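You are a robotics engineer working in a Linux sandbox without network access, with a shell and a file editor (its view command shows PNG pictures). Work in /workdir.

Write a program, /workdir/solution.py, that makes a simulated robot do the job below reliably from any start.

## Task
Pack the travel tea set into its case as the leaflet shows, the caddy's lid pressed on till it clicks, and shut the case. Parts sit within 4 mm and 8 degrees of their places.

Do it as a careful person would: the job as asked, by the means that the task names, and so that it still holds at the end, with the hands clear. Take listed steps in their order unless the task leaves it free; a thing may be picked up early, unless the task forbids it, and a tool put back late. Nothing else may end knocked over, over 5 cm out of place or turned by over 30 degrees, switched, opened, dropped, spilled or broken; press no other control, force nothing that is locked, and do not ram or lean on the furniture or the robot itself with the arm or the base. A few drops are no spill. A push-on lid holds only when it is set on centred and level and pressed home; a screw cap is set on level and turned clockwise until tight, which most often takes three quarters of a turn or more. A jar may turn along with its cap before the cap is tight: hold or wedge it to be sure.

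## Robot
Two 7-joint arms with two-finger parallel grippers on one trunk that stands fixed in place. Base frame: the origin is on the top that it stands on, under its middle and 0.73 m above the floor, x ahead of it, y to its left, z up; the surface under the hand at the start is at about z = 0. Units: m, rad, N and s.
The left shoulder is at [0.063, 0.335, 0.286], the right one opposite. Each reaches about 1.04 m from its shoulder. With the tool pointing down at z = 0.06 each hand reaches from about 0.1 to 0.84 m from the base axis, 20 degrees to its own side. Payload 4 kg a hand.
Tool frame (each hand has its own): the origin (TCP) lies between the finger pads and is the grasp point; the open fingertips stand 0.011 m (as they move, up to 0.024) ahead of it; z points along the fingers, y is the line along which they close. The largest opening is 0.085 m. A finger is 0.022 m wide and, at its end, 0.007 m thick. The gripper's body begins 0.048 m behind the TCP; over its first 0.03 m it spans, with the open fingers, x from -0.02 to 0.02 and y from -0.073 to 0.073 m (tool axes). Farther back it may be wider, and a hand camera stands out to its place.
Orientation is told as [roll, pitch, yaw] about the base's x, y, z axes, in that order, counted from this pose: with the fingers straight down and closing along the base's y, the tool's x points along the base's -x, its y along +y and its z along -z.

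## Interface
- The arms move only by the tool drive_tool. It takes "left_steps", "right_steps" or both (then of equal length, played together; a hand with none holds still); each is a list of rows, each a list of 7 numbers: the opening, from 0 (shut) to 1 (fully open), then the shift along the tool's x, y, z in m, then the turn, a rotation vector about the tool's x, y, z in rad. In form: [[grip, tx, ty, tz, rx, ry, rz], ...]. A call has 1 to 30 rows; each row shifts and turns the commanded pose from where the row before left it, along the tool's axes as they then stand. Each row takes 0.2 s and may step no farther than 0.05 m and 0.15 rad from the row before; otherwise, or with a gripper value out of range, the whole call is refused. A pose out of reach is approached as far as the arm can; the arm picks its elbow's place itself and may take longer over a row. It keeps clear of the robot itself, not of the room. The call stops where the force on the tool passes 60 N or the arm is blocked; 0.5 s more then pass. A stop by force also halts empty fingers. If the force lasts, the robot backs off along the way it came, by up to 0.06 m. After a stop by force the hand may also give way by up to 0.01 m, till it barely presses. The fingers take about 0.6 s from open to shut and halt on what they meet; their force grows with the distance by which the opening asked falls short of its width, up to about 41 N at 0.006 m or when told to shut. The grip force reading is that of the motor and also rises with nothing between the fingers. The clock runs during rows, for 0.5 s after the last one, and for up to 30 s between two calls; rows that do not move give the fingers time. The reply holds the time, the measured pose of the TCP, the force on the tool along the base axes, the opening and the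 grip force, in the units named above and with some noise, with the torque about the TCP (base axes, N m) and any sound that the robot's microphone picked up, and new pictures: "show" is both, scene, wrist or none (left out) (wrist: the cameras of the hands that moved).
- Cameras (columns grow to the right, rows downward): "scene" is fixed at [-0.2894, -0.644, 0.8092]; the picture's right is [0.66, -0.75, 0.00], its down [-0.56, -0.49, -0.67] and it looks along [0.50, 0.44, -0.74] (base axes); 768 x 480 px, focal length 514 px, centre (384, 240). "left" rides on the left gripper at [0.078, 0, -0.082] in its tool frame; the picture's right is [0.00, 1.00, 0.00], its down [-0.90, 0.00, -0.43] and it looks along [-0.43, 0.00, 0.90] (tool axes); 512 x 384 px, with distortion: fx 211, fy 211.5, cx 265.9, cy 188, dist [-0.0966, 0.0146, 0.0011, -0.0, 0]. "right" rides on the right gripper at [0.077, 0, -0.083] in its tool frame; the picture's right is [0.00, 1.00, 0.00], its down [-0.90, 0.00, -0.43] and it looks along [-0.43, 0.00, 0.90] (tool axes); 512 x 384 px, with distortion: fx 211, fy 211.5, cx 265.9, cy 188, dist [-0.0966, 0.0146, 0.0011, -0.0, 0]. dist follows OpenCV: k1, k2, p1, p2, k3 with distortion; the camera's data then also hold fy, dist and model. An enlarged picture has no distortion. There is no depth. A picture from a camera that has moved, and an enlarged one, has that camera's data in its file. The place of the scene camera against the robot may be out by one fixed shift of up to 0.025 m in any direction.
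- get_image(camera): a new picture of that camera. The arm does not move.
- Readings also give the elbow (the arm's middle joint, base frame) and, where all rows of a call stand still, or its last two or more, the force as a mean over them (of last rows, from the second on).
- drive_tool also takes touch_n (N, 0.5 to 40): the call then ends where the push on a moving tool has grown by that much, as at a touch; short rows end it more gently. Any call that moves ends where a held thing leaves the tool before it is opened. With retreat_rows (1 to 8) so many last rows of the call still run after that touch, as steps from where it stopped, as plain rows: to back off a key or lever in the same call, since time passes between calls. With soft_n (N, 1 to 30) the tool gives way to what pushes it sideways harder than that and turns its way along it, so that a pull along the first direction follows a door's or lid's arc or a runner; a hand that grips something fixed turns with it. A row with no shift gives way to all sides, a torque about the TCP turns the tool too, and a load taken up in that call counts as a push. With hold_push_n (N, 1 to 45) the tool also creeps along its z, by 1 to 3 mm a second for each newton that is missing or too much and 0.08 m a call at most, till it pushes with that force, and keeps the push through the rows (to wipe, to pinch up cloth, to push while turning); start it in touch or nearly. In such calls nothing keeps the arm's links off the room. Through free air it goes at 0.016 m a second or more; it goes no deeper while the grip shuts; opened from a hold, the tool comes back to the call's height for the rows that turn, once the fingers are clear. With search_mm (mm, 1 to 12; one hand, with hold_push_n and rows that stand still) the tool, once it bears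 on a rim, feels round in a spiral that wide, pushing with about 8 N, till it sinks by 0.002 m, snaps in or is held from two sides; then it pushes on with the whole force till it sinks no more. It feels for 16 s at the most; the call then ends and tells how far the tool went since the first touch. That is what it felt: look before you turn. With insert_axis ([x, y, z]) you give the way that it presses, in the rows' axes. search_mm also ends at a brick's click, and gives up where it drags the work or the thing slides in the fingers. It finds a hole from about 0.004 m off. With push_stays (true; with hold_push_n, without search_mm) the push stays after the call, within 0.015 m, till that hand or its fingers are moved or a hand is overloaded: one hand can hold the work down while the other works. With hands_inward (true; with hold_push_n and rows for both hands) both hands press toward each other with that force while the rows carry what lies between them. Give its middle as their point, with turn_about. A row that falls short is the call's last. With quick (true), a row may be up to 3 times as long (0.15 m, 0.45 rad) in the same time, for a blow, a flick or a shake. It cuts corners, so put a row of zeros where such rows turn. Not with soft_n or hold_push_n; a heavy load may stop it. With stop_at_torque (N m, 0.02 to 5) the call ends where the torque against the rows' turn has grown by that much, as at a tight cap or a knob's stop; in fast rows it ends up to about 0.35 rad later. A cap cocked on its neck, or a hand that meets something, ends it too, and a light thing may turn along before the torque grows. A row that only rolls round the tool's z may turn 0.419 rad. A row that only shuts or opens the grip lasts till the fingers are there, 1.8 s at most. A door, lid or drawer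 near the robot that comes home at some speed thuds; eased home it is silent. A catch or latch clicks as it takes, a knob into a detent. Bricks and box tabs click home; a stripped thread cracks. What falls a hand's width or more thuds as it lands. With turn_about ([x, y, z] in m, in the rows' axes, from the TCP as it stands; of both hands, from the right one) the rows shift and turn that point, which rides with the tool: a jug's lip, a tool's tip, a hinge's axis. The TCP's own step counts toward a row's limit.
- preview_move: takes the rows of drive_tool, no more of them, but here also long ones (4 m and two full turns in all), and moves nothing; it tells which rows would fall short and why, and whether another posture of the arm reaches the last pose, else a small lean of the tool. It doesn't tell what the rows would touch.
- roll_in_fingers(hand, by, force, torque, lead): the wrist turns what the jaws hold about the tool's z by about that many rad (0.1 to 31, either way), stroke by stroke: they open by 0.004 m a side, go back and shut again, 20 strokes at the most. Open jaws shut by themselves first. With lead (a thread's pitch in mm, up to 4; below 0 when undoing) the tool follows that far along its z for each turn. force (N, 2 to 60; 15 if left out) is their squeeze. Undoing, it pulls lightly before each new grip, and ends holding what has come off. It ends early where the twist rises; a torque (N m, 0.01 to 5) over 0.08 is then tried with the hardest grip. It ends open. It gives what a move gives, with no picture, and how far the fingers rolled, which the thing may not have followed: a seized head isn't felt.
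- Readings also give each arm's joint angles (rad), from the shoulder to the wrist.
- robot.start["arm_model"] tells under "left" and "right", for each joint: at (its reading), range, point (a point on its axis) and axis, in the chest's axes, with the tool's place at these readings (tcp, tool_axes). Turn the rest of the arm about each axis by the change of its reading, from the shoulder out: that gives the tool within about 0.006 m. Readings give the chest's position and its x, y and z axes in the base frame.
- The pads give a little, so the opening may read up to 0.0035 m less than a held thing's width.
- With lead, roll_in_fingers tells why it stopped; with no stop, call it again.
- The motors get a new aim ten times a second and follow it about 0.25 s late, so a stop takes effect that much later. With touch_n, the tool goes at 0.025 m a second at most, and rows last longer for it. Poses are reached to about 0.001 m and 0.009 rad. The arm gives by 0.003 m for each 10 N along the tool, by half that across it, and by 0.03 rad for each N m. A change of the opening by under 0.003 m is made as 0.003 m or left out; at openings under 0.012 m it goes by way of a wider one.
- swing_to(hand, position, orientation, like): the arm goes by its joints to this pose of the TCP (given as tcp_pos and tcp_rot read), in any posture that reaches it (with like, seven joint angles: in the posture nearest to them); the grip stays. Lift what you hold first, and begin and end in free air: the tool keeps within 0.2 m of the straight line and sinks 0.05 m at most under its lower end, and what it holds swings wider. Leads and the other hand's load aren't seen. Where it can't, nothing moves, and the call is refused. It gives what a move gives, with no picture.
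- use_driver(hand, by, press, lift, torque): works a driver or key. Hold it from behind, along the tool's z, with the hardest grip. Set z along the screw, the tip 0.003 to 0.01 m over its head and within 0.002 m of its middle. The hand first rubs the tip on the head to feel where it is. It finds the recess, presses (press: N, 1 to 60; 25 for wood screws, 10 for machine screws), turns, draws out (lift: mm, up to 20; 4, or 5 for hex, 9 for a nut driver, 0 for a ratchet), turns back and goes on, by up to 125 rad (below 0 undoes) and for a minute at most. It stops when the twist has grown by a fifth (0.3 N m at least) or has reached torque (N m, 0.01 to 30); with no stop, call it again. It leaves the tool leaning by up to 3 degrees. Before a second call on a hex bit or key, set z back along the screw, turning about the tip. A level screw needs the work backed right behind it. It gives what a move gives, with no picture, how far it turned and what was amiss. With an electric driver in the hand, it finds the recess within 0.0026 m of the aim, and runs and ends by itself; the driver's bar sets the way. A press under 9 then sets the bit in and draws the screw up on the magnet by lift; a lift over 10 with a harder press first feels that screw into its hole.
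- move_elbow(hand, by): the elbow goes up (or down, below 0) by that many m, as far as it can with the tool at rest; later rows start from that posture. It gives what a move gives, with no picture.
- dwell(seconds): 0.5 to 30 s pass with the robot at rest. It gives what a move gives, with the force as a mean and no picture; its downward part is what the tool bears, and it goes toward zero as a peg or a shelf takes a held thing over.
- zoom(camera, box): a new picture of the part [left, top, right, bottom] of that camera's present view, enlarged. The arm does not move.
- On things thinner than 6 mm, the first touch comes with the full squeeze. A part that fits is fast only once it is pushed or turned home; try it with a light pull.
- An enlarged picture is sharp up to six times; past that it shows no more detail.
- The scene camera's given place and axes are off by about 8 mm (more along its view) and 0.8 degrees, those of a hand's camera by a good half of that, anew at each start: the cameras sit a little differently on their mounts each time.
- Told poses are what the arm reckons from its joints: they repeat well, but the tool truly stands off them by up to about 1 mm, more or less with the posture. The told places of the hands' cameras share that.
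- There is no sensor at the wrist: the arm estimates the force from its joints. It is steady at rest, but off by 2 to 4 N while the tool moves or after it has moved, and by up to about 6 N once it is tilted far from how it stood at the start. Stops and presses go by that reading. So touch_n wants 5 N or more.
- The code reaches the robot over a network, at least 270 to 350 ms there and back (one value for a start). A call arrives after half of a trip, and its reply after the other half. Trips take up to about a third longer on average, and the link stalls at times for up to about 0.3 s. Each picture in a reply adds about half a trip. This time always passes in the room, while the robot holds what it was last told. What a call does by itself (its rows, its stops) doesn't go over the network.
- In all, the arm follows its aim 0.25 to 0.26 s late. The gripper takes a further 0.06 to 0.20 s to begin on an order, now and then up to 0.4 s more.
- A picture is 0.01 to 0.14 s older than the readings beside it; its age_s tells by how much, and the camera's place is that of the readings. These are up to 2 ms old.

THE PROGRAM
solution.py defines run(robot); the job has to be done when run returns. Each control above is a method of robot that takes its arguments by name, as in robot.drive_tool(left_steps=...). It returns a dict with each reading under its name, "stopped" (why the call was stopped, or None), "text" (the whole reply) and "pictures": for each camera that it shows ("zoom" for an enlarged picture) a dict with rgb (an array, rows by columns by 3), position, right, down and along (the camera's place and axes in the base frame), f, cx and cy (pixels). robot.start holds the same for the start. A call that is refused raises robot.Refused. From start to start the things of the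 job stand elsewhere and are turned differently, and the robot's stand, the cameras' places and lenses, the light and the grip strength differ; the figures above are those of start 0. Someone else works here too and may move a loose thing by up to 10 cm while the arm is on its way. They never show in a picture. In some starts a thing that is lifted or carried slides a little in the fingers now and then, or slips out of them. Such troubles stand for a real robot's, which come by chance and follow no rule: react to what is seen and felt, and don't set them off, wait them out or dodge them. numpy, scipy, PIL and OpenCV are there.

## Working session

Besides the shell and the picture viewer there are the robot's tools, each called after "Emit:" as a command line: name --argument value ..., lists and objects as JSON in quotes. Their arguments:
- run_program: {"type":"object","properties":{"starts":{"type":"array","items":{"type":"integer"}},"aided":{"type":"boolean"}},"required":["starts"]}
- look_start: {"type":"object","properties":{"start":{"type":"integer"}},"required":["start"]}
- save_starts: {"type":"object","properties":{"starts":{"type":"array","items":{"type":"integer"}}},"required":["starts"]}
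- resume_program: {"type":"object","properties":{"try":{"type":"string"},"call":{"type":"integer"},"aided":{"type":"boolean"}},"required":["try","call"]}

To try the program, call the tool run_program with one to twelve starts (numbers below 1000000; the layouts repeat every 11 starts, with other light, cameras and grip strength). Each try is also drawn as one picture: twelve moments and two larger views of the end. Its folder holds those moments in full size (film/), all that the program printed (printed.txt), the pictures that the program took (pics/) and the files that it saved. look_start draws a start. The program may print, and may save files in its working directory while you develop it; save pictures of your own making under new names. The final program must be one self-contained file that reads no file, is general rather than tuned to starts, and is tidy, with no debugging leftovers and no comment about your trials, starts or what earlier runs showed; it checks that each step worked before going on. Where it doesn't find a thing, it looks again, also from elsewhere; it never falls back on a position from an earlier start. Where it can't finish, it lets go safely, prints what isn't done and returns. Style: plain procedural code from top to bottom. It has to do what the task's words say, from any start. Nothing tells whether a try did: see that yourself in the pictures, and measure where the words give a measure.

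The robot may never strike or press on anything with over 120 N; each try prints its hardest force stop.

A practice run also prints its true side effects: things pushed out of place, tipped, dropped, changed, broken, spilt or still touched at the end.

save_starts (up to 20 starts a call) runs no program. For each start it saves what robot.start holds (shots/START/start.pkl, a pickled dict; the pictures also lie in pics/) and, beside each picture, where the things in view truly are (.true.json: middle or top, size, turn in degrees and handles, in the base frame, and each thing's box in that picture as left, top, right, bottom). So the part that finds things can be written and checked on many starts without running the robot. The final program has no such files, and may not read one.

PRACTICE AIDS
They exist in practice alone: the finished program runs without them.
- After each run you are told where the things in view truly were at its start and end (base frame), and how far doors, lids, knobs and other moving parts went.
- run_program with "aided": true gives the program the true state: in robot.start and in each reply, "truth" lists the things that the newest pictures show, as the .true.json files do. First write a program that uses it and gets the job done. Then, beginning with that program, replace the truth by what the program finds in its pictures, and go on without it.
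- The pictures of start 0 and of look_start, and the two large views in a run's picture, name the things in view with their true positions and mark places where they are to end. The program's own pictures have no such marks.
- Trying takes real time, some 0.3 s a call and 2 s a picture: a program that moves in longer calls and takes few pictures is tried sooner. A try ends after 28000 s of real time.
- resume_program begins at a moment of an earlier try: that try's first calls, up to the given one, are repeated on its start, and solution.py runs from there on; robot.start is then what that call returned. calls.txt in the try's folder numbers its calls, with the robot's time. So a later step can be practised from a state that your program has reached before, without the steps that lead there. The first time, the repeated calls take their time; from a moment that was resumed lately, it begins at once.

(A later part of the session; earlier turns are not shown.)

```bash
cd /workdir; ls; ls dev dev/src; wc -l dev/src/*.py
```

```text
dev
pics
runs
shots
solution.py
start0
dev:
base.py
cal.pkl
cal0.py
cal1.py
cal2.py
ed.py
geo.py
layouts.json
lens.pkl
lib.py
side.py
src
stack.py
tcal.py
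tcol.py
tdiag.py
tdiag2.py
tfit.py
tplan.py
tshape.py
util.py
xlib.py

dev/src:
10_basics.py
20_room.py
30_plan.py
40_shapes.py
50_vision.py
  141 dev/src/10_basics.py
  176 dev/src/20_room.py
  213 dev/src/30_plan.py
  170 dev/src/40_shapes.py
  129 dev/src/50_vision.py
  829 total
```

```bash
cd /workdir/dev; cat src/10_basics.py src/20_room.py
```

```text
"""Packs the travel tea set into its case as the leaflet shows, and shuts the case.

Lengths are in mm and angles in rad; a pose is a 4 x 4 matrix. A part's origin is the middle of
its foot, with the spout toward -x. The case's origin is the middle of its floor, with the hinge
toward +y. Things are found by fitting their edges to pictures from the hand cameras.
"""
from functools import lru_cache
from itertools import product

import cv2
import numpy as np
from numpy.linalg import inv, norm
from scipy.ndimage import gaussian_filter1d, map_coordinates
from scipy.optimize import least_squares
from scipy.sparse import csr_matrix
from scipy.sparse.csgraph import dijkstra
from scipy.spatial.transform import Rotation

X, Y, Z = np.eye(3)
FINGERS_DOWN = np.diag([-1., 1., -1., 1.])
SIDE = {'left': 1, 'right': -1}
FULL_OPENING = 85.
BOARD_TOP = 8.
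LID_OPEN = np.radians(108)
LEAFLET_LEAN = np.radians(27)

# Per part: the width that the fingers meet; how many turns leave it the same (0: any); the ways to
# hold it, best first (height, how far the fingertips reach past that, shift along x, roll about x);
# the blocks that hold it, the gripped one first (half length, half width, bottom, top, corner
# radius, shift along x).
KINDS = {
    'pot': dict(width=58., same=1, holds=[(27, 7, 0, 0)],
                blocks=[(29, 29, 0, 47, 29), (11, 4, 9, 43, 3, 36), (11, 6, 21, 47, 3, -36)]),
    'infuser': dict(width=41., same=0, holds=[(31, 6, 0, 0)], blocks=[(21, 21, 0, 32, 21)]),
    'pot lid': dict(width=14., same=0, holds=[(20, 5.5, 0, 0)],
                    blocks=[(7, 7, 11, 24.5, 7), (21.5, 21.5, 0, 9, 21.5), (13, 13, 0, 12, 13)]),
    'pitcher': dict(width=50., same=1, holds=[(48, 12, 0, 0), (34, 9, 0, 0)],
                    blocks=[(25, 25, 0, 62, 25), (5, 3, 50, 62, 3, -25)]),
    'caddy': dict(width=44., same=0, holds=[(38, 11, 0, 0)], blocks=[(22, 22, 0, 56, 22)]),
    'caddy lid': dict(width=44.4, same=0, holds=[(12, 8, 0, 0), (14, 6, 0, 0)], blocks=[(22.2, 22.2, 0, 16, 22.2)]),
    'cup': dict(width=50., same=0, holds=[(31, 9, 0, 0), (31, 6, 0, 0)], blocks=[(25, 25, 0, 32, 25)]),
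    'scoop': dict(width=26., same=2, blocks=[(46, 13, 0, 15, 0)],
                  holds=[(13, 5, along, roll) for roll in (0, -0.2, 0.2) for along in (0, -25, 25)]),
}

# The foam's round pockets (x, y, radius) and the scoop's slot (x, y, half length, half width).
POCKETS = [(-72.3, 26.4, 29.9), (25.9, 28.5, 25.9), (94., 28.5, 22.9), (-90.3, -41.7, 21.5), (-14.2, -41.7, 21.5)]
SLOT = (72.9, -41.7, 46.9, 13.9)
FOAM_TOP = 26.

# The leaflet's steps: the part, its seat in the case, the height of the rim that it passes on
# its way there, and the earlier step whose part it sits in or on.
STEPS = [
    ('pot', (*POCKETS[0][:2], 8.), FOAM_TOP, None),
    ('infuser', (*POCKETS[0][:2], 24.5), 55., 0),
    ('pot lid', (*POCKETS[0][:2], 50.), 56.5, 1),
    ('pitcher', (*POCKETS[1][:2], 8.), FOAM_TOP, None),
    ('caddy', (*POCKETS[2][:2], 8.), FOAM_TOP, None),
    ('caddy lid', (*POCKETS[2][:2], 52.), 64., 4),
    ('cup', (*POCKETS[3][:2], 8.), FOAM_TOP, None),
    ('cup', (*POCKETS[4][:2], 8.), FOAM_TOP, None),
    ('cup', (*POCKETS[3][:2], 17.3), 40., 6),
    ('cup', (*POCKETS[4][:2], 17.3), 40., 7),
    ('scoop', (*SLOT[:2], 20.), FOAM_TOP, None),
]

# What the program knows and holds at present; run() fills it.
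state = {}


# ---------------------------------------------------------------- poses

def pose(at=(0, 0, 0), turn=(0, 0, 0)):
    """Poses from shifts and rotation vectors, each one or many."""
    at, turn = np.broadcast_arrays(np.asarray(at, float), np.asarray(turn, float))
    T = np.zeros(at.shape[:-1] + (4, 4))
    T[..., :3, :3] = Rotation.from_rotvec(turn.reshape(-1, 3).copy()).as_matrix().reshape(at.shape + (3,))
    T[..., :3, 3], T[..., 3, 3] = at, 1
    return T


def about(axis, angle):
    return pose(turn=np.multiply.outer(angle, axis))


def shift(axis, length):
    return pose(np.multiply.outer(length, axis))


def origin(T):
    return T[..., :3, 3]


def turn_of(T):
    return Rotation.from_matrix(T[..., :3, :3].reshape(-1, 3, 3)).as_rotvec().reshape(T.shape[:-2] + (3,))


def turned(T, vectors):
    return vectors @ np.swapaxes(T[..., :3, :3], -1, -2)


def placed(T, points):
    return turned(T, points) + T[..., None, :3, 3]


def dot(a, b):
    return (a * b).sum(-1)


def unit(v):
    return v / (norm(v, axis=-1, keepdims=True) + 1e-12)


def tilt_of(T):
    return np.arccos(np.clip(np.abs(T[..., 2, 2]), 0, 1))


def yaw_of(T):
    return np.arctan2(T[..., 1, 0] - T[..., 0, 1], T[..., 0, 0] + T[..., 1, 1])


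def apart(A, B):
    """The distance and the angle between two poses."""
    return norm(origin(A) - origin(B), axis=-1), norm(turn_of(inv(A) @ B), axis=-1)


def every(*values):
    """All combinations of the values, as one flat array for each."""
    return [grid.ravel() for grid in np.meshgrid(*values, indexing='ij')]


def between(poses, step=4., angle=0.03):
    """Closely spaced poses on straight lines through the given ones."""
    path = [poses[0]]
    for A, B in zip(poses[:-1], poses[1:]):
        distance, swing = apart(A, B)
        share = np.linspace(0, 1, int(max(distance / step, swing / angle)) + 2)[1:]
        path.extend(shift(origin(B) - origin(A), share) @ A @ about(turn_of(inv(A) @ B), share))


# ---------------------------------------------------------------- the arms and what stands in their way

def other_hand(hand):
    return 'left' if hand == 'right' else 'right'


def shoulder(hand):
    return np.array([60., 330. * SIDE[hand], 286.])


def posture(hand, T):
    """Joint angles, elbow, wrist and slack to the nearest limit (below 0: out of reach), elbow up."""
    upper, fore = 420., 315.
    wrist = origin(T) - 309.5 * T[..., :3, 2]
    arm = wrist - shoulder(hand)
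    reach = norm(arm, axis=-1)
    span = np.clip(reach, 110, upper + fore - 1)
    heading = np.arctan2(arm[..., 1], arm[..., 0])
    rise = np.arcsin(arm[..., 2] / reach) + np.arccos((upper ** 2 + span ** 2 - fore ** 2) / (2 * upper * span))
    out = unit(arm * [1, 1, 0])
    elbow = shoulder(hand) + upper * (np.cos(rise)[..., None] * out + np.sin(rise)[..., None] * Z)
    forearm, across, fingers = unit(wrist - elbow), np.cross(Z, out), T[..., :3, 2]
    hinge = unit(np.cross(forearm, fingers))
    roll = np.arctan2(dot(np.cross(across, hinge), forearm), dot(across, hinge))
    bend = np.arccos(np.clip(dot(forearm, fingers), -1, 1))
    spin = np.arctan2(dot(np.cross(-hinge, T[..., :3, 1]), fingers), dot(-hinge, T[..., :3, 1]))
    fold = np.arccos((span ** 2 - upper ** 2 - fore ** 2) / (2 * upper * fore))
    side = SIDE[hand]
    joints = np.stack([-side * heading, np.pi / 2 - rise, 0 * rise, fold, side * roll, bend, side * spin], -1)
    slack = np.min([(reach - 252) / 100, (718 - reach) / 100, 2.6 - np.abs(heading), 2.5 - np.abs(roll),
                    2 * (bend - 0.25), 2 * (1.97 - bend), 2.85 - np.abs(spin)], axis=0)
    return joints, elbow, wrist, slack


def high_pose(hand, heading, radius=380.):
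    """Fingers down, above everything on the table, with the camera away from the shoulder."""
    foot = pose(shoulder(hand) * [1, 1, 0]) @ about(Z, heading)
    return foot @ pose((radius, 0, 380), np.pi * Z) @ FINGERS_DOWN


def rest_pose(hand):
    return high_pose(hand, SIDE[hand] * 1.0)


def fingertip(opening):
    """How far the fingertips stand ahead of the tool's origin."""
    return np.sqrt(57.5 ** 2 - (opening / 2 - 5.5) ** 2) - 33


def gripper_balls(opening):
    """The gripper with its cameras and wrist as balls (x, y, z, radius) in the tool's frame."""
    tip, half = fingertip(opening), opening / 2
    finger = [(x, half + 3.5, tip - back, 3.5) for x in (-7.5, 0, 7.5) for back in (3.5, 11, 19, 27, 35)]
    finger += [(0, half + 7.5, tip - back, 7) for back in (14, 24, 34)]
    finger += [(x, half + 6, tip - 47, 7.5) for x in (-12, 0, 12)]
    finger += [(0, half + 16, tip - 51, 15), (0, 29 + 0.66 * half, -56, 17),
               (0, 47 + 0.26 * half, -78, 19), (0, 23, -67, 20), (0, 23, -88, 20), (59, 28, -152, 24)]
    middle = [(0, 0, -67, 20), (-37, 0, -98, 18), (-37, 0, -110, 18), (76, 0, -96, 19), (87, 0, -103, 20),
              (55, 0, -115, 20), (59, 0, -152, 24), (0, 0, -265, 50), (0, 0, -310, 58)]
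    middle += [(0, 0, -back, 40) for back in (118, 150, 185, 220)]
    return np.vstack([finger, np.array(finger) * [1, -1, 1, 1], middle])


def part_balls(kind, T):
    """Points all over a part that stands at T, as balls of no size."""
    points = []
    for length, width, bottom, top, corner, *ahead in KINDS[kind]['blocks']:
        x, y, z = every(*[np.linspace(a, b, int((b - a) / 16) + 2)
                          for a, b in ((-length, length), (-width, width), (bottom, top))])
        flat = np.c_[x, y]
        core = np.clip(flat, [corner - length, corner - width], [length - corner, width - corner])
        flat = core + unit(flat - core) * np.minimum(norm(flat - core, axis=1, keepdims=True), corner)
        outside = (np.abs(x) == length) | (np.abs(y) == width) | (z == bottom)
        points.append(np.c_[flat + [sum(ahead), 0], z][outside])
    points = placed(T, np.vstack(points))
    return np.c_[points, np.zeros(len(points))]


def arm_balls(hand, T, balls):
    """Middles and radii, in the base frame, of the tool's balls and of more along the arm."""
    _, elbow, wrist, _ = posture(hand, T)
    links = [wrist + share * (elbow - wrist) for share in (0.25, 0.5, 0.75)]
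    links += [elbow + share * (shoulder(hand) - elbow) for share in (0, 0.2, 0.4)]
    middles = np.concatenate([placed(T, balls[:, :3]), np.stack(links, -2)], -2)
    return middles, np.r_[balls[:, 3], 55, 55, 55, 70, 60, 55]


def block(T, length, width, bottom, top, corner=0, ahead=0):
    """An upright box in the frame T, with rounded corners: a cylinder where they meet."""
    middle = T @ pose((ahead, 0, (bottom + top) / 2))
    half = np.array([length, width, (top - bottom) / 2])
    return inv(middle), half, corner, origin(middle), np.abs(middle[:3, :3]) @ half


def gap(points, solid):
    """The distance of points from a block, below 0 inside it."""
    to_block, half, corner = solid[:3]
    x, y, z = (np.abs(placed(to_block, points)) - half + [corner, corner, 0]).T
    flat = np.hypot(np.maximum(x, 0), np.maximum(y, 0)) + np.minimum(np.maximum(x, y), 0) - corner
    return np.hypot(np.maximum(flat, 0), np.maximum(z, 0)) + np.minimum(np.maximum(flat, z), 0)


def clearance(middles, radii, solids, enough=30.):
    """The least gap between the solids and the balls along the last axis, counted up to enough."""
    points = middles.reshape(-1, 3)
    radii = np.broadcast_to(radii, middles.shape[:-1]).ravel()
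    least = np.full(len(points), enough)
    low = points[:, 2] - radii - enough
    for solid in solids:
        middle, extent = solid[3:]
        near = np.flatnonzero(low < middle[2] + extent[2])
        for axis in (1, 0):
            near = near[np.abs(points[near, axis] - middle[axis]) < extent[axis] + radii[near] + enough]
        least[near] = np.minimum(least[near], gap(points[near], solid) - radii[near])
    return least.reshape(middles.shape[:-1]).min(-1)


def room(hand, T, balls, solids):
    """The clearance of the whole arm with its tool at T, and the slack of its joints."""
    slack = np.asarray(posture(hand, T)[3])
    gaps, near = np.full(slack.shape, -1.), slack > -0.3
    if near.any():
        gaps[near] = clearance(*arm_balls(hand, T[near], balls), solids)
    return gaps, slack


def lid_frame(case, angle):
    """The frame in which the lid, opened by that angle, has the coordinates of the shut lid."""
    return case @ pose((0, 78, 30)) @ about(X, -angle) @ pose((0, -78, -30))


def part_solids(kind, T):
    return [block(T, *sizes) for sizes in KINDS[kind]['blocks']]


def lid_solids():
    lid = lid_frame(state['case'], state['lid'])
    return [block(lid, 130, 77, 30, 87), block(lid @ shift(Y, -85), 16, 8.5, 36, 40)]


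def case_solids():
    case = state['case']
    return ([block(case, 130, 77, 0, FOAM_TOP)]
            + [block(case @ shift(Y, y), 130, 2.5, 0, 30) for y in (-74.5, 74.5)]
            + [block(case, 2.5, 77, 0, 30, 0, x) for x in (-127.5, 127.5)])


def stand_solids():
    """The camera pole with its foot, and the columns of both arms."""
    solids = [block(pose(), 85, 50, 0, 130, 45, -30), block(about(Y, -0.2), 35, 35, 0, 1200, 35)]
    for hand in SIDE:
        foot = pose(shoulder(hand) * [1, 1, 0])
        solids += [block(foot, 53, 53, 0, 150, 53), block(foot, 66, 66, 150, 340, 66)]
    return solids


def scenery(but=None):
    """All that stands on the table; but is a part, 'case', 'lid' or 'leaflet' to leave out."""
    solids = stand_solids()
    if state['leaflet'] is not None and but != 'leaflet':
        solids += [block(state['leaflet'] @ about(X, -LEAFLET_LEAN) @ shift(Y, 30), 212, 32, 0, 300),
                   block(state['leaflet'] @ shift(Y, 155), 212, 40, 0, 200)]
    if state['case'] is not None:
        solids += ([] if but == 'case' else case_solids()) + ([] if but == 'lid' else lid_solids())
    return solids + [solid for part in state['parts'] if part is not but
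                     for solid in part_solids(part['kind'], part['pose'])]


def solids_for(hand, but=None):
    """All that the hand must not touch: the scenery, the table and the other arm at rest."""
    other = other_hand(hand)
    middles, radii = arm_balls(other, rest_pose(other), np.array([(0, 0, -90, 105), (0, 0, -260, 70)]))
    arm = [block(pose(middle), r + 15, r + 15, -r - 15, r + 15, r) for middle, r in zip(middles, radii)]
    return scenery(but) + arm + [block(pose(), 2000, 2000, -50, 3)]
```

```bash
cd /workdir/dev; cat src/30_plan.py src/40_shapes.py
```

```text
# ---------------------------------------------------------------- planning

def strain(gaps, slack, least):
    """The cost of standing this near to things and to the joints' limits; endless if too near."""
    cost = (np.maximum(22 - gaps, 0) / 10) ** 2 + 8 * np.maximum(0.5 - slack, 0) ** 2
    return np.where((gaps >= least) & (slack > 0), cost, np.inf)


def passable(hand, path, balls, solids, least):
    gaps, slack = room(hand, path, balls, solids)
    jumps = np.abs(np.diff(posture(hand, path)[0], axis=0)).max(axis=1)
    return (gaps >= least) & (slack > min(slack[0], slack[-1], 0) - 0.05) & np.r_[True, jumps < 0.5]


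def lattice(hand, A, B, twist):
    """Poses on an arc round the shoulder from A to B, with copies moved sideways and upward."""
    centre = shoulder(hand) * [1, 1, 0]
    a, b = [complex(*(origin(T) - centre)[:2]) for T in (A, B)]
    count = int(max(apart(A, B)[0] / 28, abs(twist) / 0.16, apart(A, B)[1] / 0.16)) + 3
    share = np.linspace(0, 1, count)
    headings = np.angle([a, b])
    spot = np.interp(share, [0, 1], np.abs([a, b])) * np.exp(1j * np.interp(share, [0, 1], headings))
    arc = about(Z, twist * share) @ about(turn_of(about(Z, -twist) @ B @ inv(A)), share) @ A
    arc[:, :3, 3] = centre + np.c_[spot.real, spot.imag, np.interp(share, [0, 1], [A[2, 3], B[2, 3]])]
    way = (b - a) * 1j if abs(b - a) > 30 else a
    sideways, up = every(np.arange(-6, 7) * 30., np.arange(12) * 28.)
    moves = pose(np.outer(sideways, unit(np.array([way.real, way.imag, 0]))) + np.outer(up, Z))
    return (moves @ arc[:, None]).reshape(count, 13, 12, 4, 4)


def cheapest_way(nodes, joints, cost, first, last):
    """The cheapest chain of neighbouring lattice nodes from the first to the last, or None."""
    number = np.arange(cost.size).reshape(cost.shape)
    starts, ends = [], []
    for step in zip(*every((0, 1), (-1, 0, 1), (-1, 0, 1))):
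        source = tuple(slice(max(-s, 0), n - max(s, 0)) for s, n in zip(step, cost.shape))
        target = tuple(slice(max(s, 0), n - max(-s, 0)) for s, n in zip(step, cost.shape))
        starts.append(number[source].ravel())
        ends.append(number[target].ravel())
    i, j, cost = np.concatenate(starts), np.concatenate(ends), cost.ravel()
    open_ = np.isfinite(cost[i] + cost[j]) & (np.abs(joints[i] - joints[j]).max(axis=1) < 0.8)
    i, j = i[open_], j[open_]
    weight = (norm(origin(nodes[i]) - origin(nodes[j]), axis=1) + 5) * (cost[i] + cost[j])
    total, before = dijkstra(csr_matrix((weight, (i, j)), (cost.size,) * 2), indices=first, return_predecessors=True)
    if not np.isfinite(total[last]):
        return None
    chain = [last]
    while chain[-1] != first:
        chain.append(before[chain[-1]])
    return chain[::-1]


def direct_route(hand, A, B, balls, solids):
    """A free path from A to B that keeps low and away from things, or None."""
    ends = room(hand, np.array([A, B]), balls, solids)[0].min()
    line = between([A, B])
    if apart(A, B)[0] < 200 and passable(hand, line, balls, solids, min(ends - 1, 15)).all():
        return line
    change = posture(hand, B)[0] - posture(hand, A)[0]
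    expected = -SIDE[hand] * (change[0] + change[6] + 0.4 * change[4])
    twists = yaw_of(B @ inv(A)) + 2 * np.pi * np.arange(-1, 2)
    for twist in sorted(twists[np.abs(twists - expected) < 4], key=lambda t: abs(t - expected)):
        grid = lattice(hand, A, B, twist)
        nodes = grid.reshape(-1, 4, 4)
        joints = posture(hand, nodes)[0]
        cost = 1 + strain(*room(hand, nodes, balls, solids), 4) + nodes[:, 2, 3] / 150
        first, last = np.ravel_multi_index(([0, len(grid) - 1], [6, 6], [0, 0]), grid.shape[:3])
        cost[[first, last]] = 1
        for _ in range(8):
            chain = cheapest_way(nodes, joints, cost.reshape(grid.shape[:3]), first, last)
            if chain is None:
                break
            path = between(nodes[chain])
            free = passable(hand, path, balls, solids, min(ends - 1, 4))
            if free.all():
                return path
            nearest = np.argmin(norm(origin(nodes[chain]) - origin(path[np.argmin(free)]), axis=1))
            cost[chain[int(np.clip(nearest, 1, len(chain) - 2))]] = np.inf
    return None


def route(hand, A, B, balls, solids):
    path = direct_route(hand, A, B, balls, solids)
    if path is None:
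        stop = high_pose(hand, np.angle(complex(*((origin(A) + origin(B)) / 2 - shoulder(hand))[:2])))
        legs = [direct_route(hand, A, stop, balls, solids), direct_route(hand, stop, B, balls, solids)]
        if all(leg is not None for leg in legs) and room(hand, stop, balls, solids)[0] > 10:
            return np.concatenate(legs)
    return path


@lru_cache
def holds(kind):
    """Tool poses in a part's frame, one column for each side of the part, and the cost of each."""
    shape = KINDS[kind]
    sides = np.radians([0, 180] if kind == 'scoop' else np.arange(0, 360, 15))
    rank, lean, side = every(range(len(shape['holds'])), np.radians(np.arange(-72, 73, 8)), sides)
    height, bite, along, roll = np.array(shape['holds'], float)[rank].T
    touch = np.c_[-5 * np.clip(lean / 0.5, -1, 1), 0 * lean, fingertip(shape['width']) - bite]
    tools = (pose(np.c_[along, 0 * along, height]) @ about(X, roll) @ about(Z, side) @ about(Y, lean)
             @ FINGERS_DOWN @ pose(-touch))
    cost = 5 * lean ** 2 + 1.5 * np.abs(lean) + 0.1 * np.abs(along) + 20 * np.abs(roll) + 1.2 * (rank > 0)
    cost += 3 * np.abs(np.sin(side)) * (shape['same'] == 1)
    own = part_solids(kind, pose())
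    for opening, solids in ((wide_opening(kind), own), (shape['width'], own[1:])):
        balls = gripper_balls(opening)
        cost[clearance(placed(tools, balls[:, :3]), balls[:, 3], solids) < 1.5] = np.inf
    return tools.reshape(-1, len(sides), 4, 4), cost.reshape(-1, len(sides))


def wide_opening(kind):
    return KINDS[kind]['width'] + 16


def loose_opening(kind):
    return KINDS[kind]['width'] + 8


def backed_off(T, length=70.):
    return T @ shift(Z, -length)


def lifted(T):
    """Where a part that is gripped at T is taken first: up, and back from under any overhang."""
    return pose(-70 * T[..., :3, 2] * [1, 1, 0] + 35 * Z) @ T


def pick_cost(hand, part, tools):
    """The cost of reaching each tool pose with open fingers, gripping the part and lifting it."""
    kind = part['kind']
    wide, shut = gripper_balls(wide_opening(kind)), gripper_balls(KINDS[kind]['width'])
    others, cost = solids_for(hand, part), 0
    for T, balls, least in ((tools, wide, 2.5), (tools, shut, 2.5), (backed_off(tools, 35), wide, 2.5),
                            (backed_off(tools), wide, 6), (lifted(tools), shut, 6)):
        cost = cost + strain(*room(hand, T, balls, others), least) / 3
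    return cost


def seat_cost(hand, part, tools, depth):
    """The cost of lowering the part by depth to each tool pose, and how far above it to let go."""
    loose, solids = gripper_balls(loose_opening(part['kind'])), solids_for(hand, part)
    tips, drop = loose[loose[:, 2] > loose[0, 2] - 16], np.full(tools.shape[:-2], 11.)
    for height in np.arange(10., -1, -1):
        free = clearance(placed(shift(Z, height) @ tools, tips[:, :3]), tips[:, 3], solids, 2.) >= 1.3
        drop = np.where(free & (drop == height + 1), height, drop)
    end, cost = shift(Z, drop) @ tools, np.where(drop < min(11, depth - 2), 0.5 * drop, np.inf)
    for T, least in ((end, 1.3), (shift(Z, depth / 2 + 8) @ tools, 2), (shift(Z, depth + 16) @ tools, 5),
                     (backed_off(end, 30), 2), (backed_off(end), 5)):
        cost = cost + strain(*room(hand, T, loose, solids), least) / 3
    return cost, drop


def same_turns(kind):
    count = KINDS[kind]['same'] or 24
    return about(Z, 2 * np.pi * np.arange(count) / count)


def best_holds(part, seat, depth):
    """(cost, hand, hold) for each way to take the part that also lets it reach the seat, best first."""
    tools, own_cost = holds(part['kind'])
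    sides, found = tools.shape[1], []
    for hand in SIDE:
        total = own_cost + pick_cost(hand, part, part['pose'] @ tools) + 0.7 * (hand != state['hand'])
        if seat is not None:
            there = seat_cost(hand, part, seat @ tools, depth)[0]
            spins = [posture(hand, T @ tools)[0][..., 6] for T in (part['pose'], seat)]
            total = total + np.min([np.roll(there, k, 1) + 0.2 * np.abs(np.roll(spins[1], k, 1) - spins[0])
                                    for k in range(0, sides, sides // len(same_turns(part['kind'])))], axis=0)
        found += [(total[index], hand, tools[index]) for index in zip(*np.nonzero(np.isfinite(total)))]
    return sorted(found, key=lambda way: way[0])


def tab_pinch(case, angle, lean, skew, camera_side):
    """The tool pinching the lid's tab by its side edges; it leans to the front and is skewed sideways."""
    spot = origin(lid_frame(pose(), angle) @ pose((0, -91, 38)))
    return (case @ pose(spot) @ about(X, lean) @ about(Y, skew) @ about(Z, camera_side * np.pi / 2) @ FINGERS_DOWN
            @ pose((3.5 * camera_side, 0, 7.5 - fingertip(32))))


def lid_swings():
    """(cost, hand, tool poses, last lid angle) for each way to lead the lid down by its tab, best first."""
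    case, found = state['case'], []
    angles = np.linspace(state['lid'], np.radians(3), 22)
    leans = np.radians(np.arange(-60, 76, 5))
    pinched, wide = gripper_balls(32), gripper_balls(44)
    for hand, skew, camera_side in product(SIDE, np.radians([0, 5, -5, 10, -10]), (1, -1)):
        solids = solids_for(hand, 'lid')
        tools = np.array([tab_pinch(case, angle, leans, skew, camera_side) for angle in angles])
        cost = strain(*room(hand, tools, wide, solids), 5)
        for k, angle in enumerate(angles):
            shell = [block(lid_frame(case, angle), 130, 77, 30, 87)]
            cost[k, np.minimum(*[room(hand, tools[k], b, shell)[0] for b in (pinched, wide)]) < 1.2] = np.inf
        cost[0] += strain(*room(hand, backed_off(tools[0]), wide, solids + lid_solids()), 6)
        joints = posture(hand, tools)[0]
        change = leans[:, None] - leans
        totals, came_from = [cost[0]], []
        for k in range(1, len(angles)):
            pivot = np.abs(change + angles[k] - angles[k - 1]) * (12 if angles[k] > 1.3 else 2)
            smooth = (np.abs(change) < 0.2) & (np.abs(joints[k][:, None] - joints[k - 1]).max(-1) < 0.8)
            step = np.where(smooth, totals[-1] + pivot, np.inf)
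            if not np.isfinite(step.min(1) + cost[k]).any():
                break
            totals.append(step.min(1) + cost[k])
            came_from.append(step.argmin(1))
        chain = [int(np.argmin(totals[-1]))]
        for sources in came_from[::-1]:
            chain.insert(0, sources[chain[0]])
        last = angles[len(chain) - 1]
        if last < 0.8:
            found.append((totals[-1].min() + 300 * last + 60 * abs(skew), hand, tools[np.arange(len(chain)), chain], last))
    return sorted(found, key=lambda way: way[0])


# ---------------------------------------------------------------- how the things look

# A cue is the way in which the colour changes (red, green, blue) on going outward over an edge.
ANY, LIGHTER, DARKER = (0, 0, 0), (0.4, 0.4, 0.2), (-0.2, -0.4, -0.4)
LESS_RED, LESS_GREEN, LESS_YELLOW, LESS_BLUE = (-1, 1, 0), (1, -1, 0), (-0.3, -0.3, 0.6), (0.7, 0, -0.7)

# An edge shows as an outline (one of its faces is turned to the camera), as a crease (both are), or
# inside a vessel, through its mouth.
OUTLINE, CREASE, INSIDE = 1, 2, 3


def edge(points, along, outward, face, other_face, cue, shows):
    """Samples of an edge, each with seven rows of three numbers."""
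    return np.stack(np.broadcast_arrays(points, along, outward, face, other_face, cue, [shows] * 3), 1).astype(float)


def moved(T, edges):
    edges = edges.copy()
    edges[:, :5] = turned(T, edges[:, :5])
    edges[:, 0] += origin(T)
    return edges


def circle(count=48, phase=0.):
    angles = 2 * np.pi * (np.arange(count) + phase) / count
    return np.c_[np.cos(angles), np.sin(angles), 0 * angles]


def ring(radius, height, cue, wall=Z, shows=CREASE, count=48):
    """A circular edge between a level face and a wall that faces this way at the ring's +x side."""
    out = circle(count)
    return edge(radius * out + height * Z, np.cross(Z, out), out, Z, wall[0] * out + wall[2] * Z, cue, shows)


def outline(profile, cue, count=48):
    """The silhouette of a body of revolution, from its (radius, height) corners, foot first."""
    profile, out = np.array(profile, float), circle(count)
    slopes = unit(np.vstack([(1, 0), np.diff(profile, axis=0), (-1, 0)]))
    edges = []
    for k, (radius, height) in enumerate(profile):
        faces = [dz * out - dr * Z for dr, dz in slopes[k:k + 2]]
        edges.append(edge(radius * out + height * Z, np.cross(Z, out), out, *faces, cue, OUTLINE))
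    for a, b, (dr, dz) in zip(profile, profile[1:], slopes[1:]):
        faces = [dz * circle(count, phase) - dr * Z for phase in (-0.5, 0.5)]
        pieces = int(norm(b - a) / 3 + 0.5)
        for radius, height in a + np.outer((np.arange(pieces) + 0.5) / max(pieces, 1), b - a):
            edges.append(edge(radius * out + height * Z, dr * out + dz * Z, out, *faces, cue, OUTLINE))
    return np.vstack(edges)


def tube(line, cue):
    """The silhouette of a bent tube through (x, z, radius) points."""
    edges = []
    for (x0, z0, r0), (x1, z1, r1) in zip(line, line[1:]):
        piece = outline([(r0, 0), (r1, np.hypot(x1 - x0, z1 - z0))], cue, 24)[48:]
        edges.append(moved(pose((x0, 0, z0), Y * np.arctan2(x1 - x0, z1 - z0)), piece))
    return np.vstack(edges)


def line(a, b, outward, cue, faces=(Z, Z), shows=CREASE, step=4.):
    a, b = np.array(a, float), np.array(b, float)
    count = int(norm(b - a) / step) + 1
    points = a + np.outer((np.arange(count) + 0.5) / count, b - a)
    return edge(points, unit(b - a), outward, *faces, cue, shows)


def polygon(corners, height, cue, step=4.):
    """The edges of a flat figure whose corners run counterclockwise."""
    corners = np.c_[corners, np.full(len(corners), height)]
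    return np.vstack([line(a, b, unit(np.cross(b - a, Z)), cue, step=step)
                      for a, b in zip(corners, np.roll(corners, -1, 0))])


def rectangle(x, y, length, width):
    return [(x - length, y - width), (x + length, y - width), (x + length, y + width), (x - length, y + width)]


def prism(section, length, cue, step, shows=OUTLINE):
    """The edges of a bar along x, from the counterclockwise (y, z) corners of its section."""
    corners = np.c_[np.zeros(len(section)), section]
    faces = unit(np.cross(np.roll(corners, -1, 0) - corners, X))
    edges = []
    for a, b, face, before in zip(corners, np.roll(corners, -1, 0), faces, np.roll(faces, 1, 0)):
        edges.append(line(a - length * X, a + length * X, face + before, cue, (face, before), shows, step))
        edges += [line(a + length * end, b + length * end, face + end, cue, (face, end), shows, step / 2)
                  for end in (X, -X)]
    return np.vstack(edges)


def spouted_ring(radius, height, spout):
    """A ring of the pitcher's rim, drawn out to its spout."""
    edges, off = ring(radius, height, ANY, count=96), np.abs(np.arange(96) - 48)
    edges[:, 0] += spout * np.maximum(1 - off / 9, 0)[:, None] ** 1.5 * circle(96)
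    edges[:, 1] = unit(np.roll(edges[:, 0], -1, 0) - np.roll(edges[:, 0], 1, 0))
    return edges[(off % 2 == 1) | (off < 9) & (off > 0)]


def spots(colour, radius, height, count=12):
    return [(colour, point) for point in radius * circle(count) + height * Z]


def case_edges():
    edges = [moved(pose((x, y, 0)), ring(radius, FOAM_TOP, LIGHTER)) for x, y, radius in POCKETS]
    edges = [edges[0][3:-2], *edges[1:], polygon(rectangle(*SLOT), FOAM_TOP, LIGHTER, 3)]
    for out, reach, span in ((X, 125, 62 * Y), (-X, 125, 62 * Y), (Y, 72, 115 * X), (-Y, 72, 115 * X)):
        for height, shows in ((FOAM_TOP, CREASE), (30, OUTLINE)):
            middle = reach * out + height * Z
            edges.append(line(middle - span, middle + span, out, LESS_YELLOW, (Z, -out), shows, 5))
    return np.vstack(edges)


def leaflet_look():
    """The leaflet's lower edge and the two large pictures of the shut case above it."""
    face = about(X, np.pi / 2 - LEAFLET_LEAN)
    figures = [rectangle(121.5, 52.5, 50.5, 32.5), [(-89, 32), (1, 14), (14, 47), (14, 75), (-75, 92), (-89, 55)]]
    edges = [polygon(figure, 0, LIGHTER, 8) for figure in figures] + [line(-200 * X, 200 * X, -Y, DARKER, step=12)]
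    marks = [('blue', (x, y, 0)) for x in (-65, -40, -15, 90, 120, 150) for y in (40, 65)]
    marks += [('grey', (x, y, 0)) for x in (-105, 30, 58, 190) for y in (25, 50, 75)]
    return moved(face, np.vstack(edges)), [(colour, face[:3, :3] @ point) for colour, point in marks], []


@lru_cache
def look_of(kind):
    """A thing's edges, points on it with their colours, and discs (radius, height) that hide its own edges, mouth first."""
    discs = []
    if kind == 'pot':
        handle = [(x, z, 3.6) for x, z in ((28, 38.5), (38, 39), (43.2, 34.3), (43.2, 18.7), (37.6, 12.6))]
        edges = [outline([(20, 0), (26.8, 8.2), (28.9, 16), (29, 28.5), (26, 40.6), (22, 47)], ANY),
                 ring(18.4, 47, LIGHTER), ring(22, 47, ANY, X + Z), tube(handle, ANY),
                 tube([(-29.6, 26.2, 6.3), (-35.8, 31, 5.3), (-43.4, 44.8, 3.4)], ANY)]
        marks, discs = spots('red', 23, 44), [(28, 30), (25, 40), (21, 46.5)]
    elif kind == 'infuser':
        edges = [ring(21, 32, ANY), ring(16.25, 32, ANY), ring(14, 1.9, ANY, shows=INSIDE, count=32),
                 outline([(15, 0), (17.85, 4.3), (17.85, 30)], ANY)]
        marks, discs = spots('grey', 18.5, 32) + spots('grey', 8, 32, 4), [(16, 32), (20.5, 30.5)]
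    elif kind == 'pot lid':
        edges = [outline([(21.4, 7), (21.45, 9.5)], ANY),
                 outline([(4.5, 15), (6.9, 17.3), (6.9, 22.2), (4, 24.5)], ANY, 16)]
        marks = spots('red', 16, 11) + spots('red', 7, 14, 4)
    elif kind == 'pitcher':
        body = outline([(22, 0), (25, 3), (25, 52)], ANY)
        edges = [spouted_ring(25.4, 62, 4.6), spouted_ring(22.9, 62, 4.2), body[body[:, 0, 2] < 52]]
        marks = spots('glass', 14, 45)
    elif kind == 'caddy':
        edges = [outline([(21, 0), (21.95, 1.5), (21.95, 44)], ANY), ring(21.95, 44, ANY, X),
                 ring(17.45, 56, LIGHTER), ring(19.05, 56, ANY)]
        marks, discs = spots('green', 15, 50, 8) + spots('green', 15, 25, 8), [(19, 55.9), (19, 50)]
    elif kind == 'caddy lid':
        edges = [outline([(22, 0), (22, 14.2), (20.8, 16)], ANY), ring(21.5, 14.8, ANY, X)]
        marks = spots('gold', 17, 16) + spots('gold', 8, 16, 4)
    elif kind == 'cup':
        edges = [outline([(16.5, 4.7), (25, 32)], ANY), ring(23.8, 32, DARKER, count=64),
                 ring(15.55, 9.3, ANY, shows=INSIDE, count=24)]
        marks, discs = spots('grey', 19, 32) + spots('grey', 8, 32, 4), [(22, 31.9)]
    elif kind == 'scoop':
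        half = [(7, 0), (12.9, 6.5), (12.9, 15), (10.1, 15), (10.1, 7.2), (5.4, 3.3)]
        section = half + [(-y, z) for y, z in half[::-1]]
        edges = [prism(section, 45.8, ANY, 5), prism(section, 45.8, ANY, 12, CREASE)]
        marks = [('brown', (x, y, 11)) for x in np.arange(-40, 41, 16) for y in (-8, 8)]
    elif kind == 'case':
        edges = [case_edges()]
        marks = [('yellow', (x, y, FOAM_TOP)) for x in np.arange(-115, 116, 46) for y in (-12, 65)]
    elif kind == 'lid':
        edges = [prism(rectangle(0, 58.5, 77, 28.5), 130, ANY, 14), prism(rectangle(-85, 38, 8.5, 2), 16, LESS_RED, 3)]
        marks = [('blue', (x, y, 87)) for x in (-100, 0, 100) for y in (-50, 50)]
    else:
        return leaflet_look()
    return np.vstack(edges), marks, discs
```

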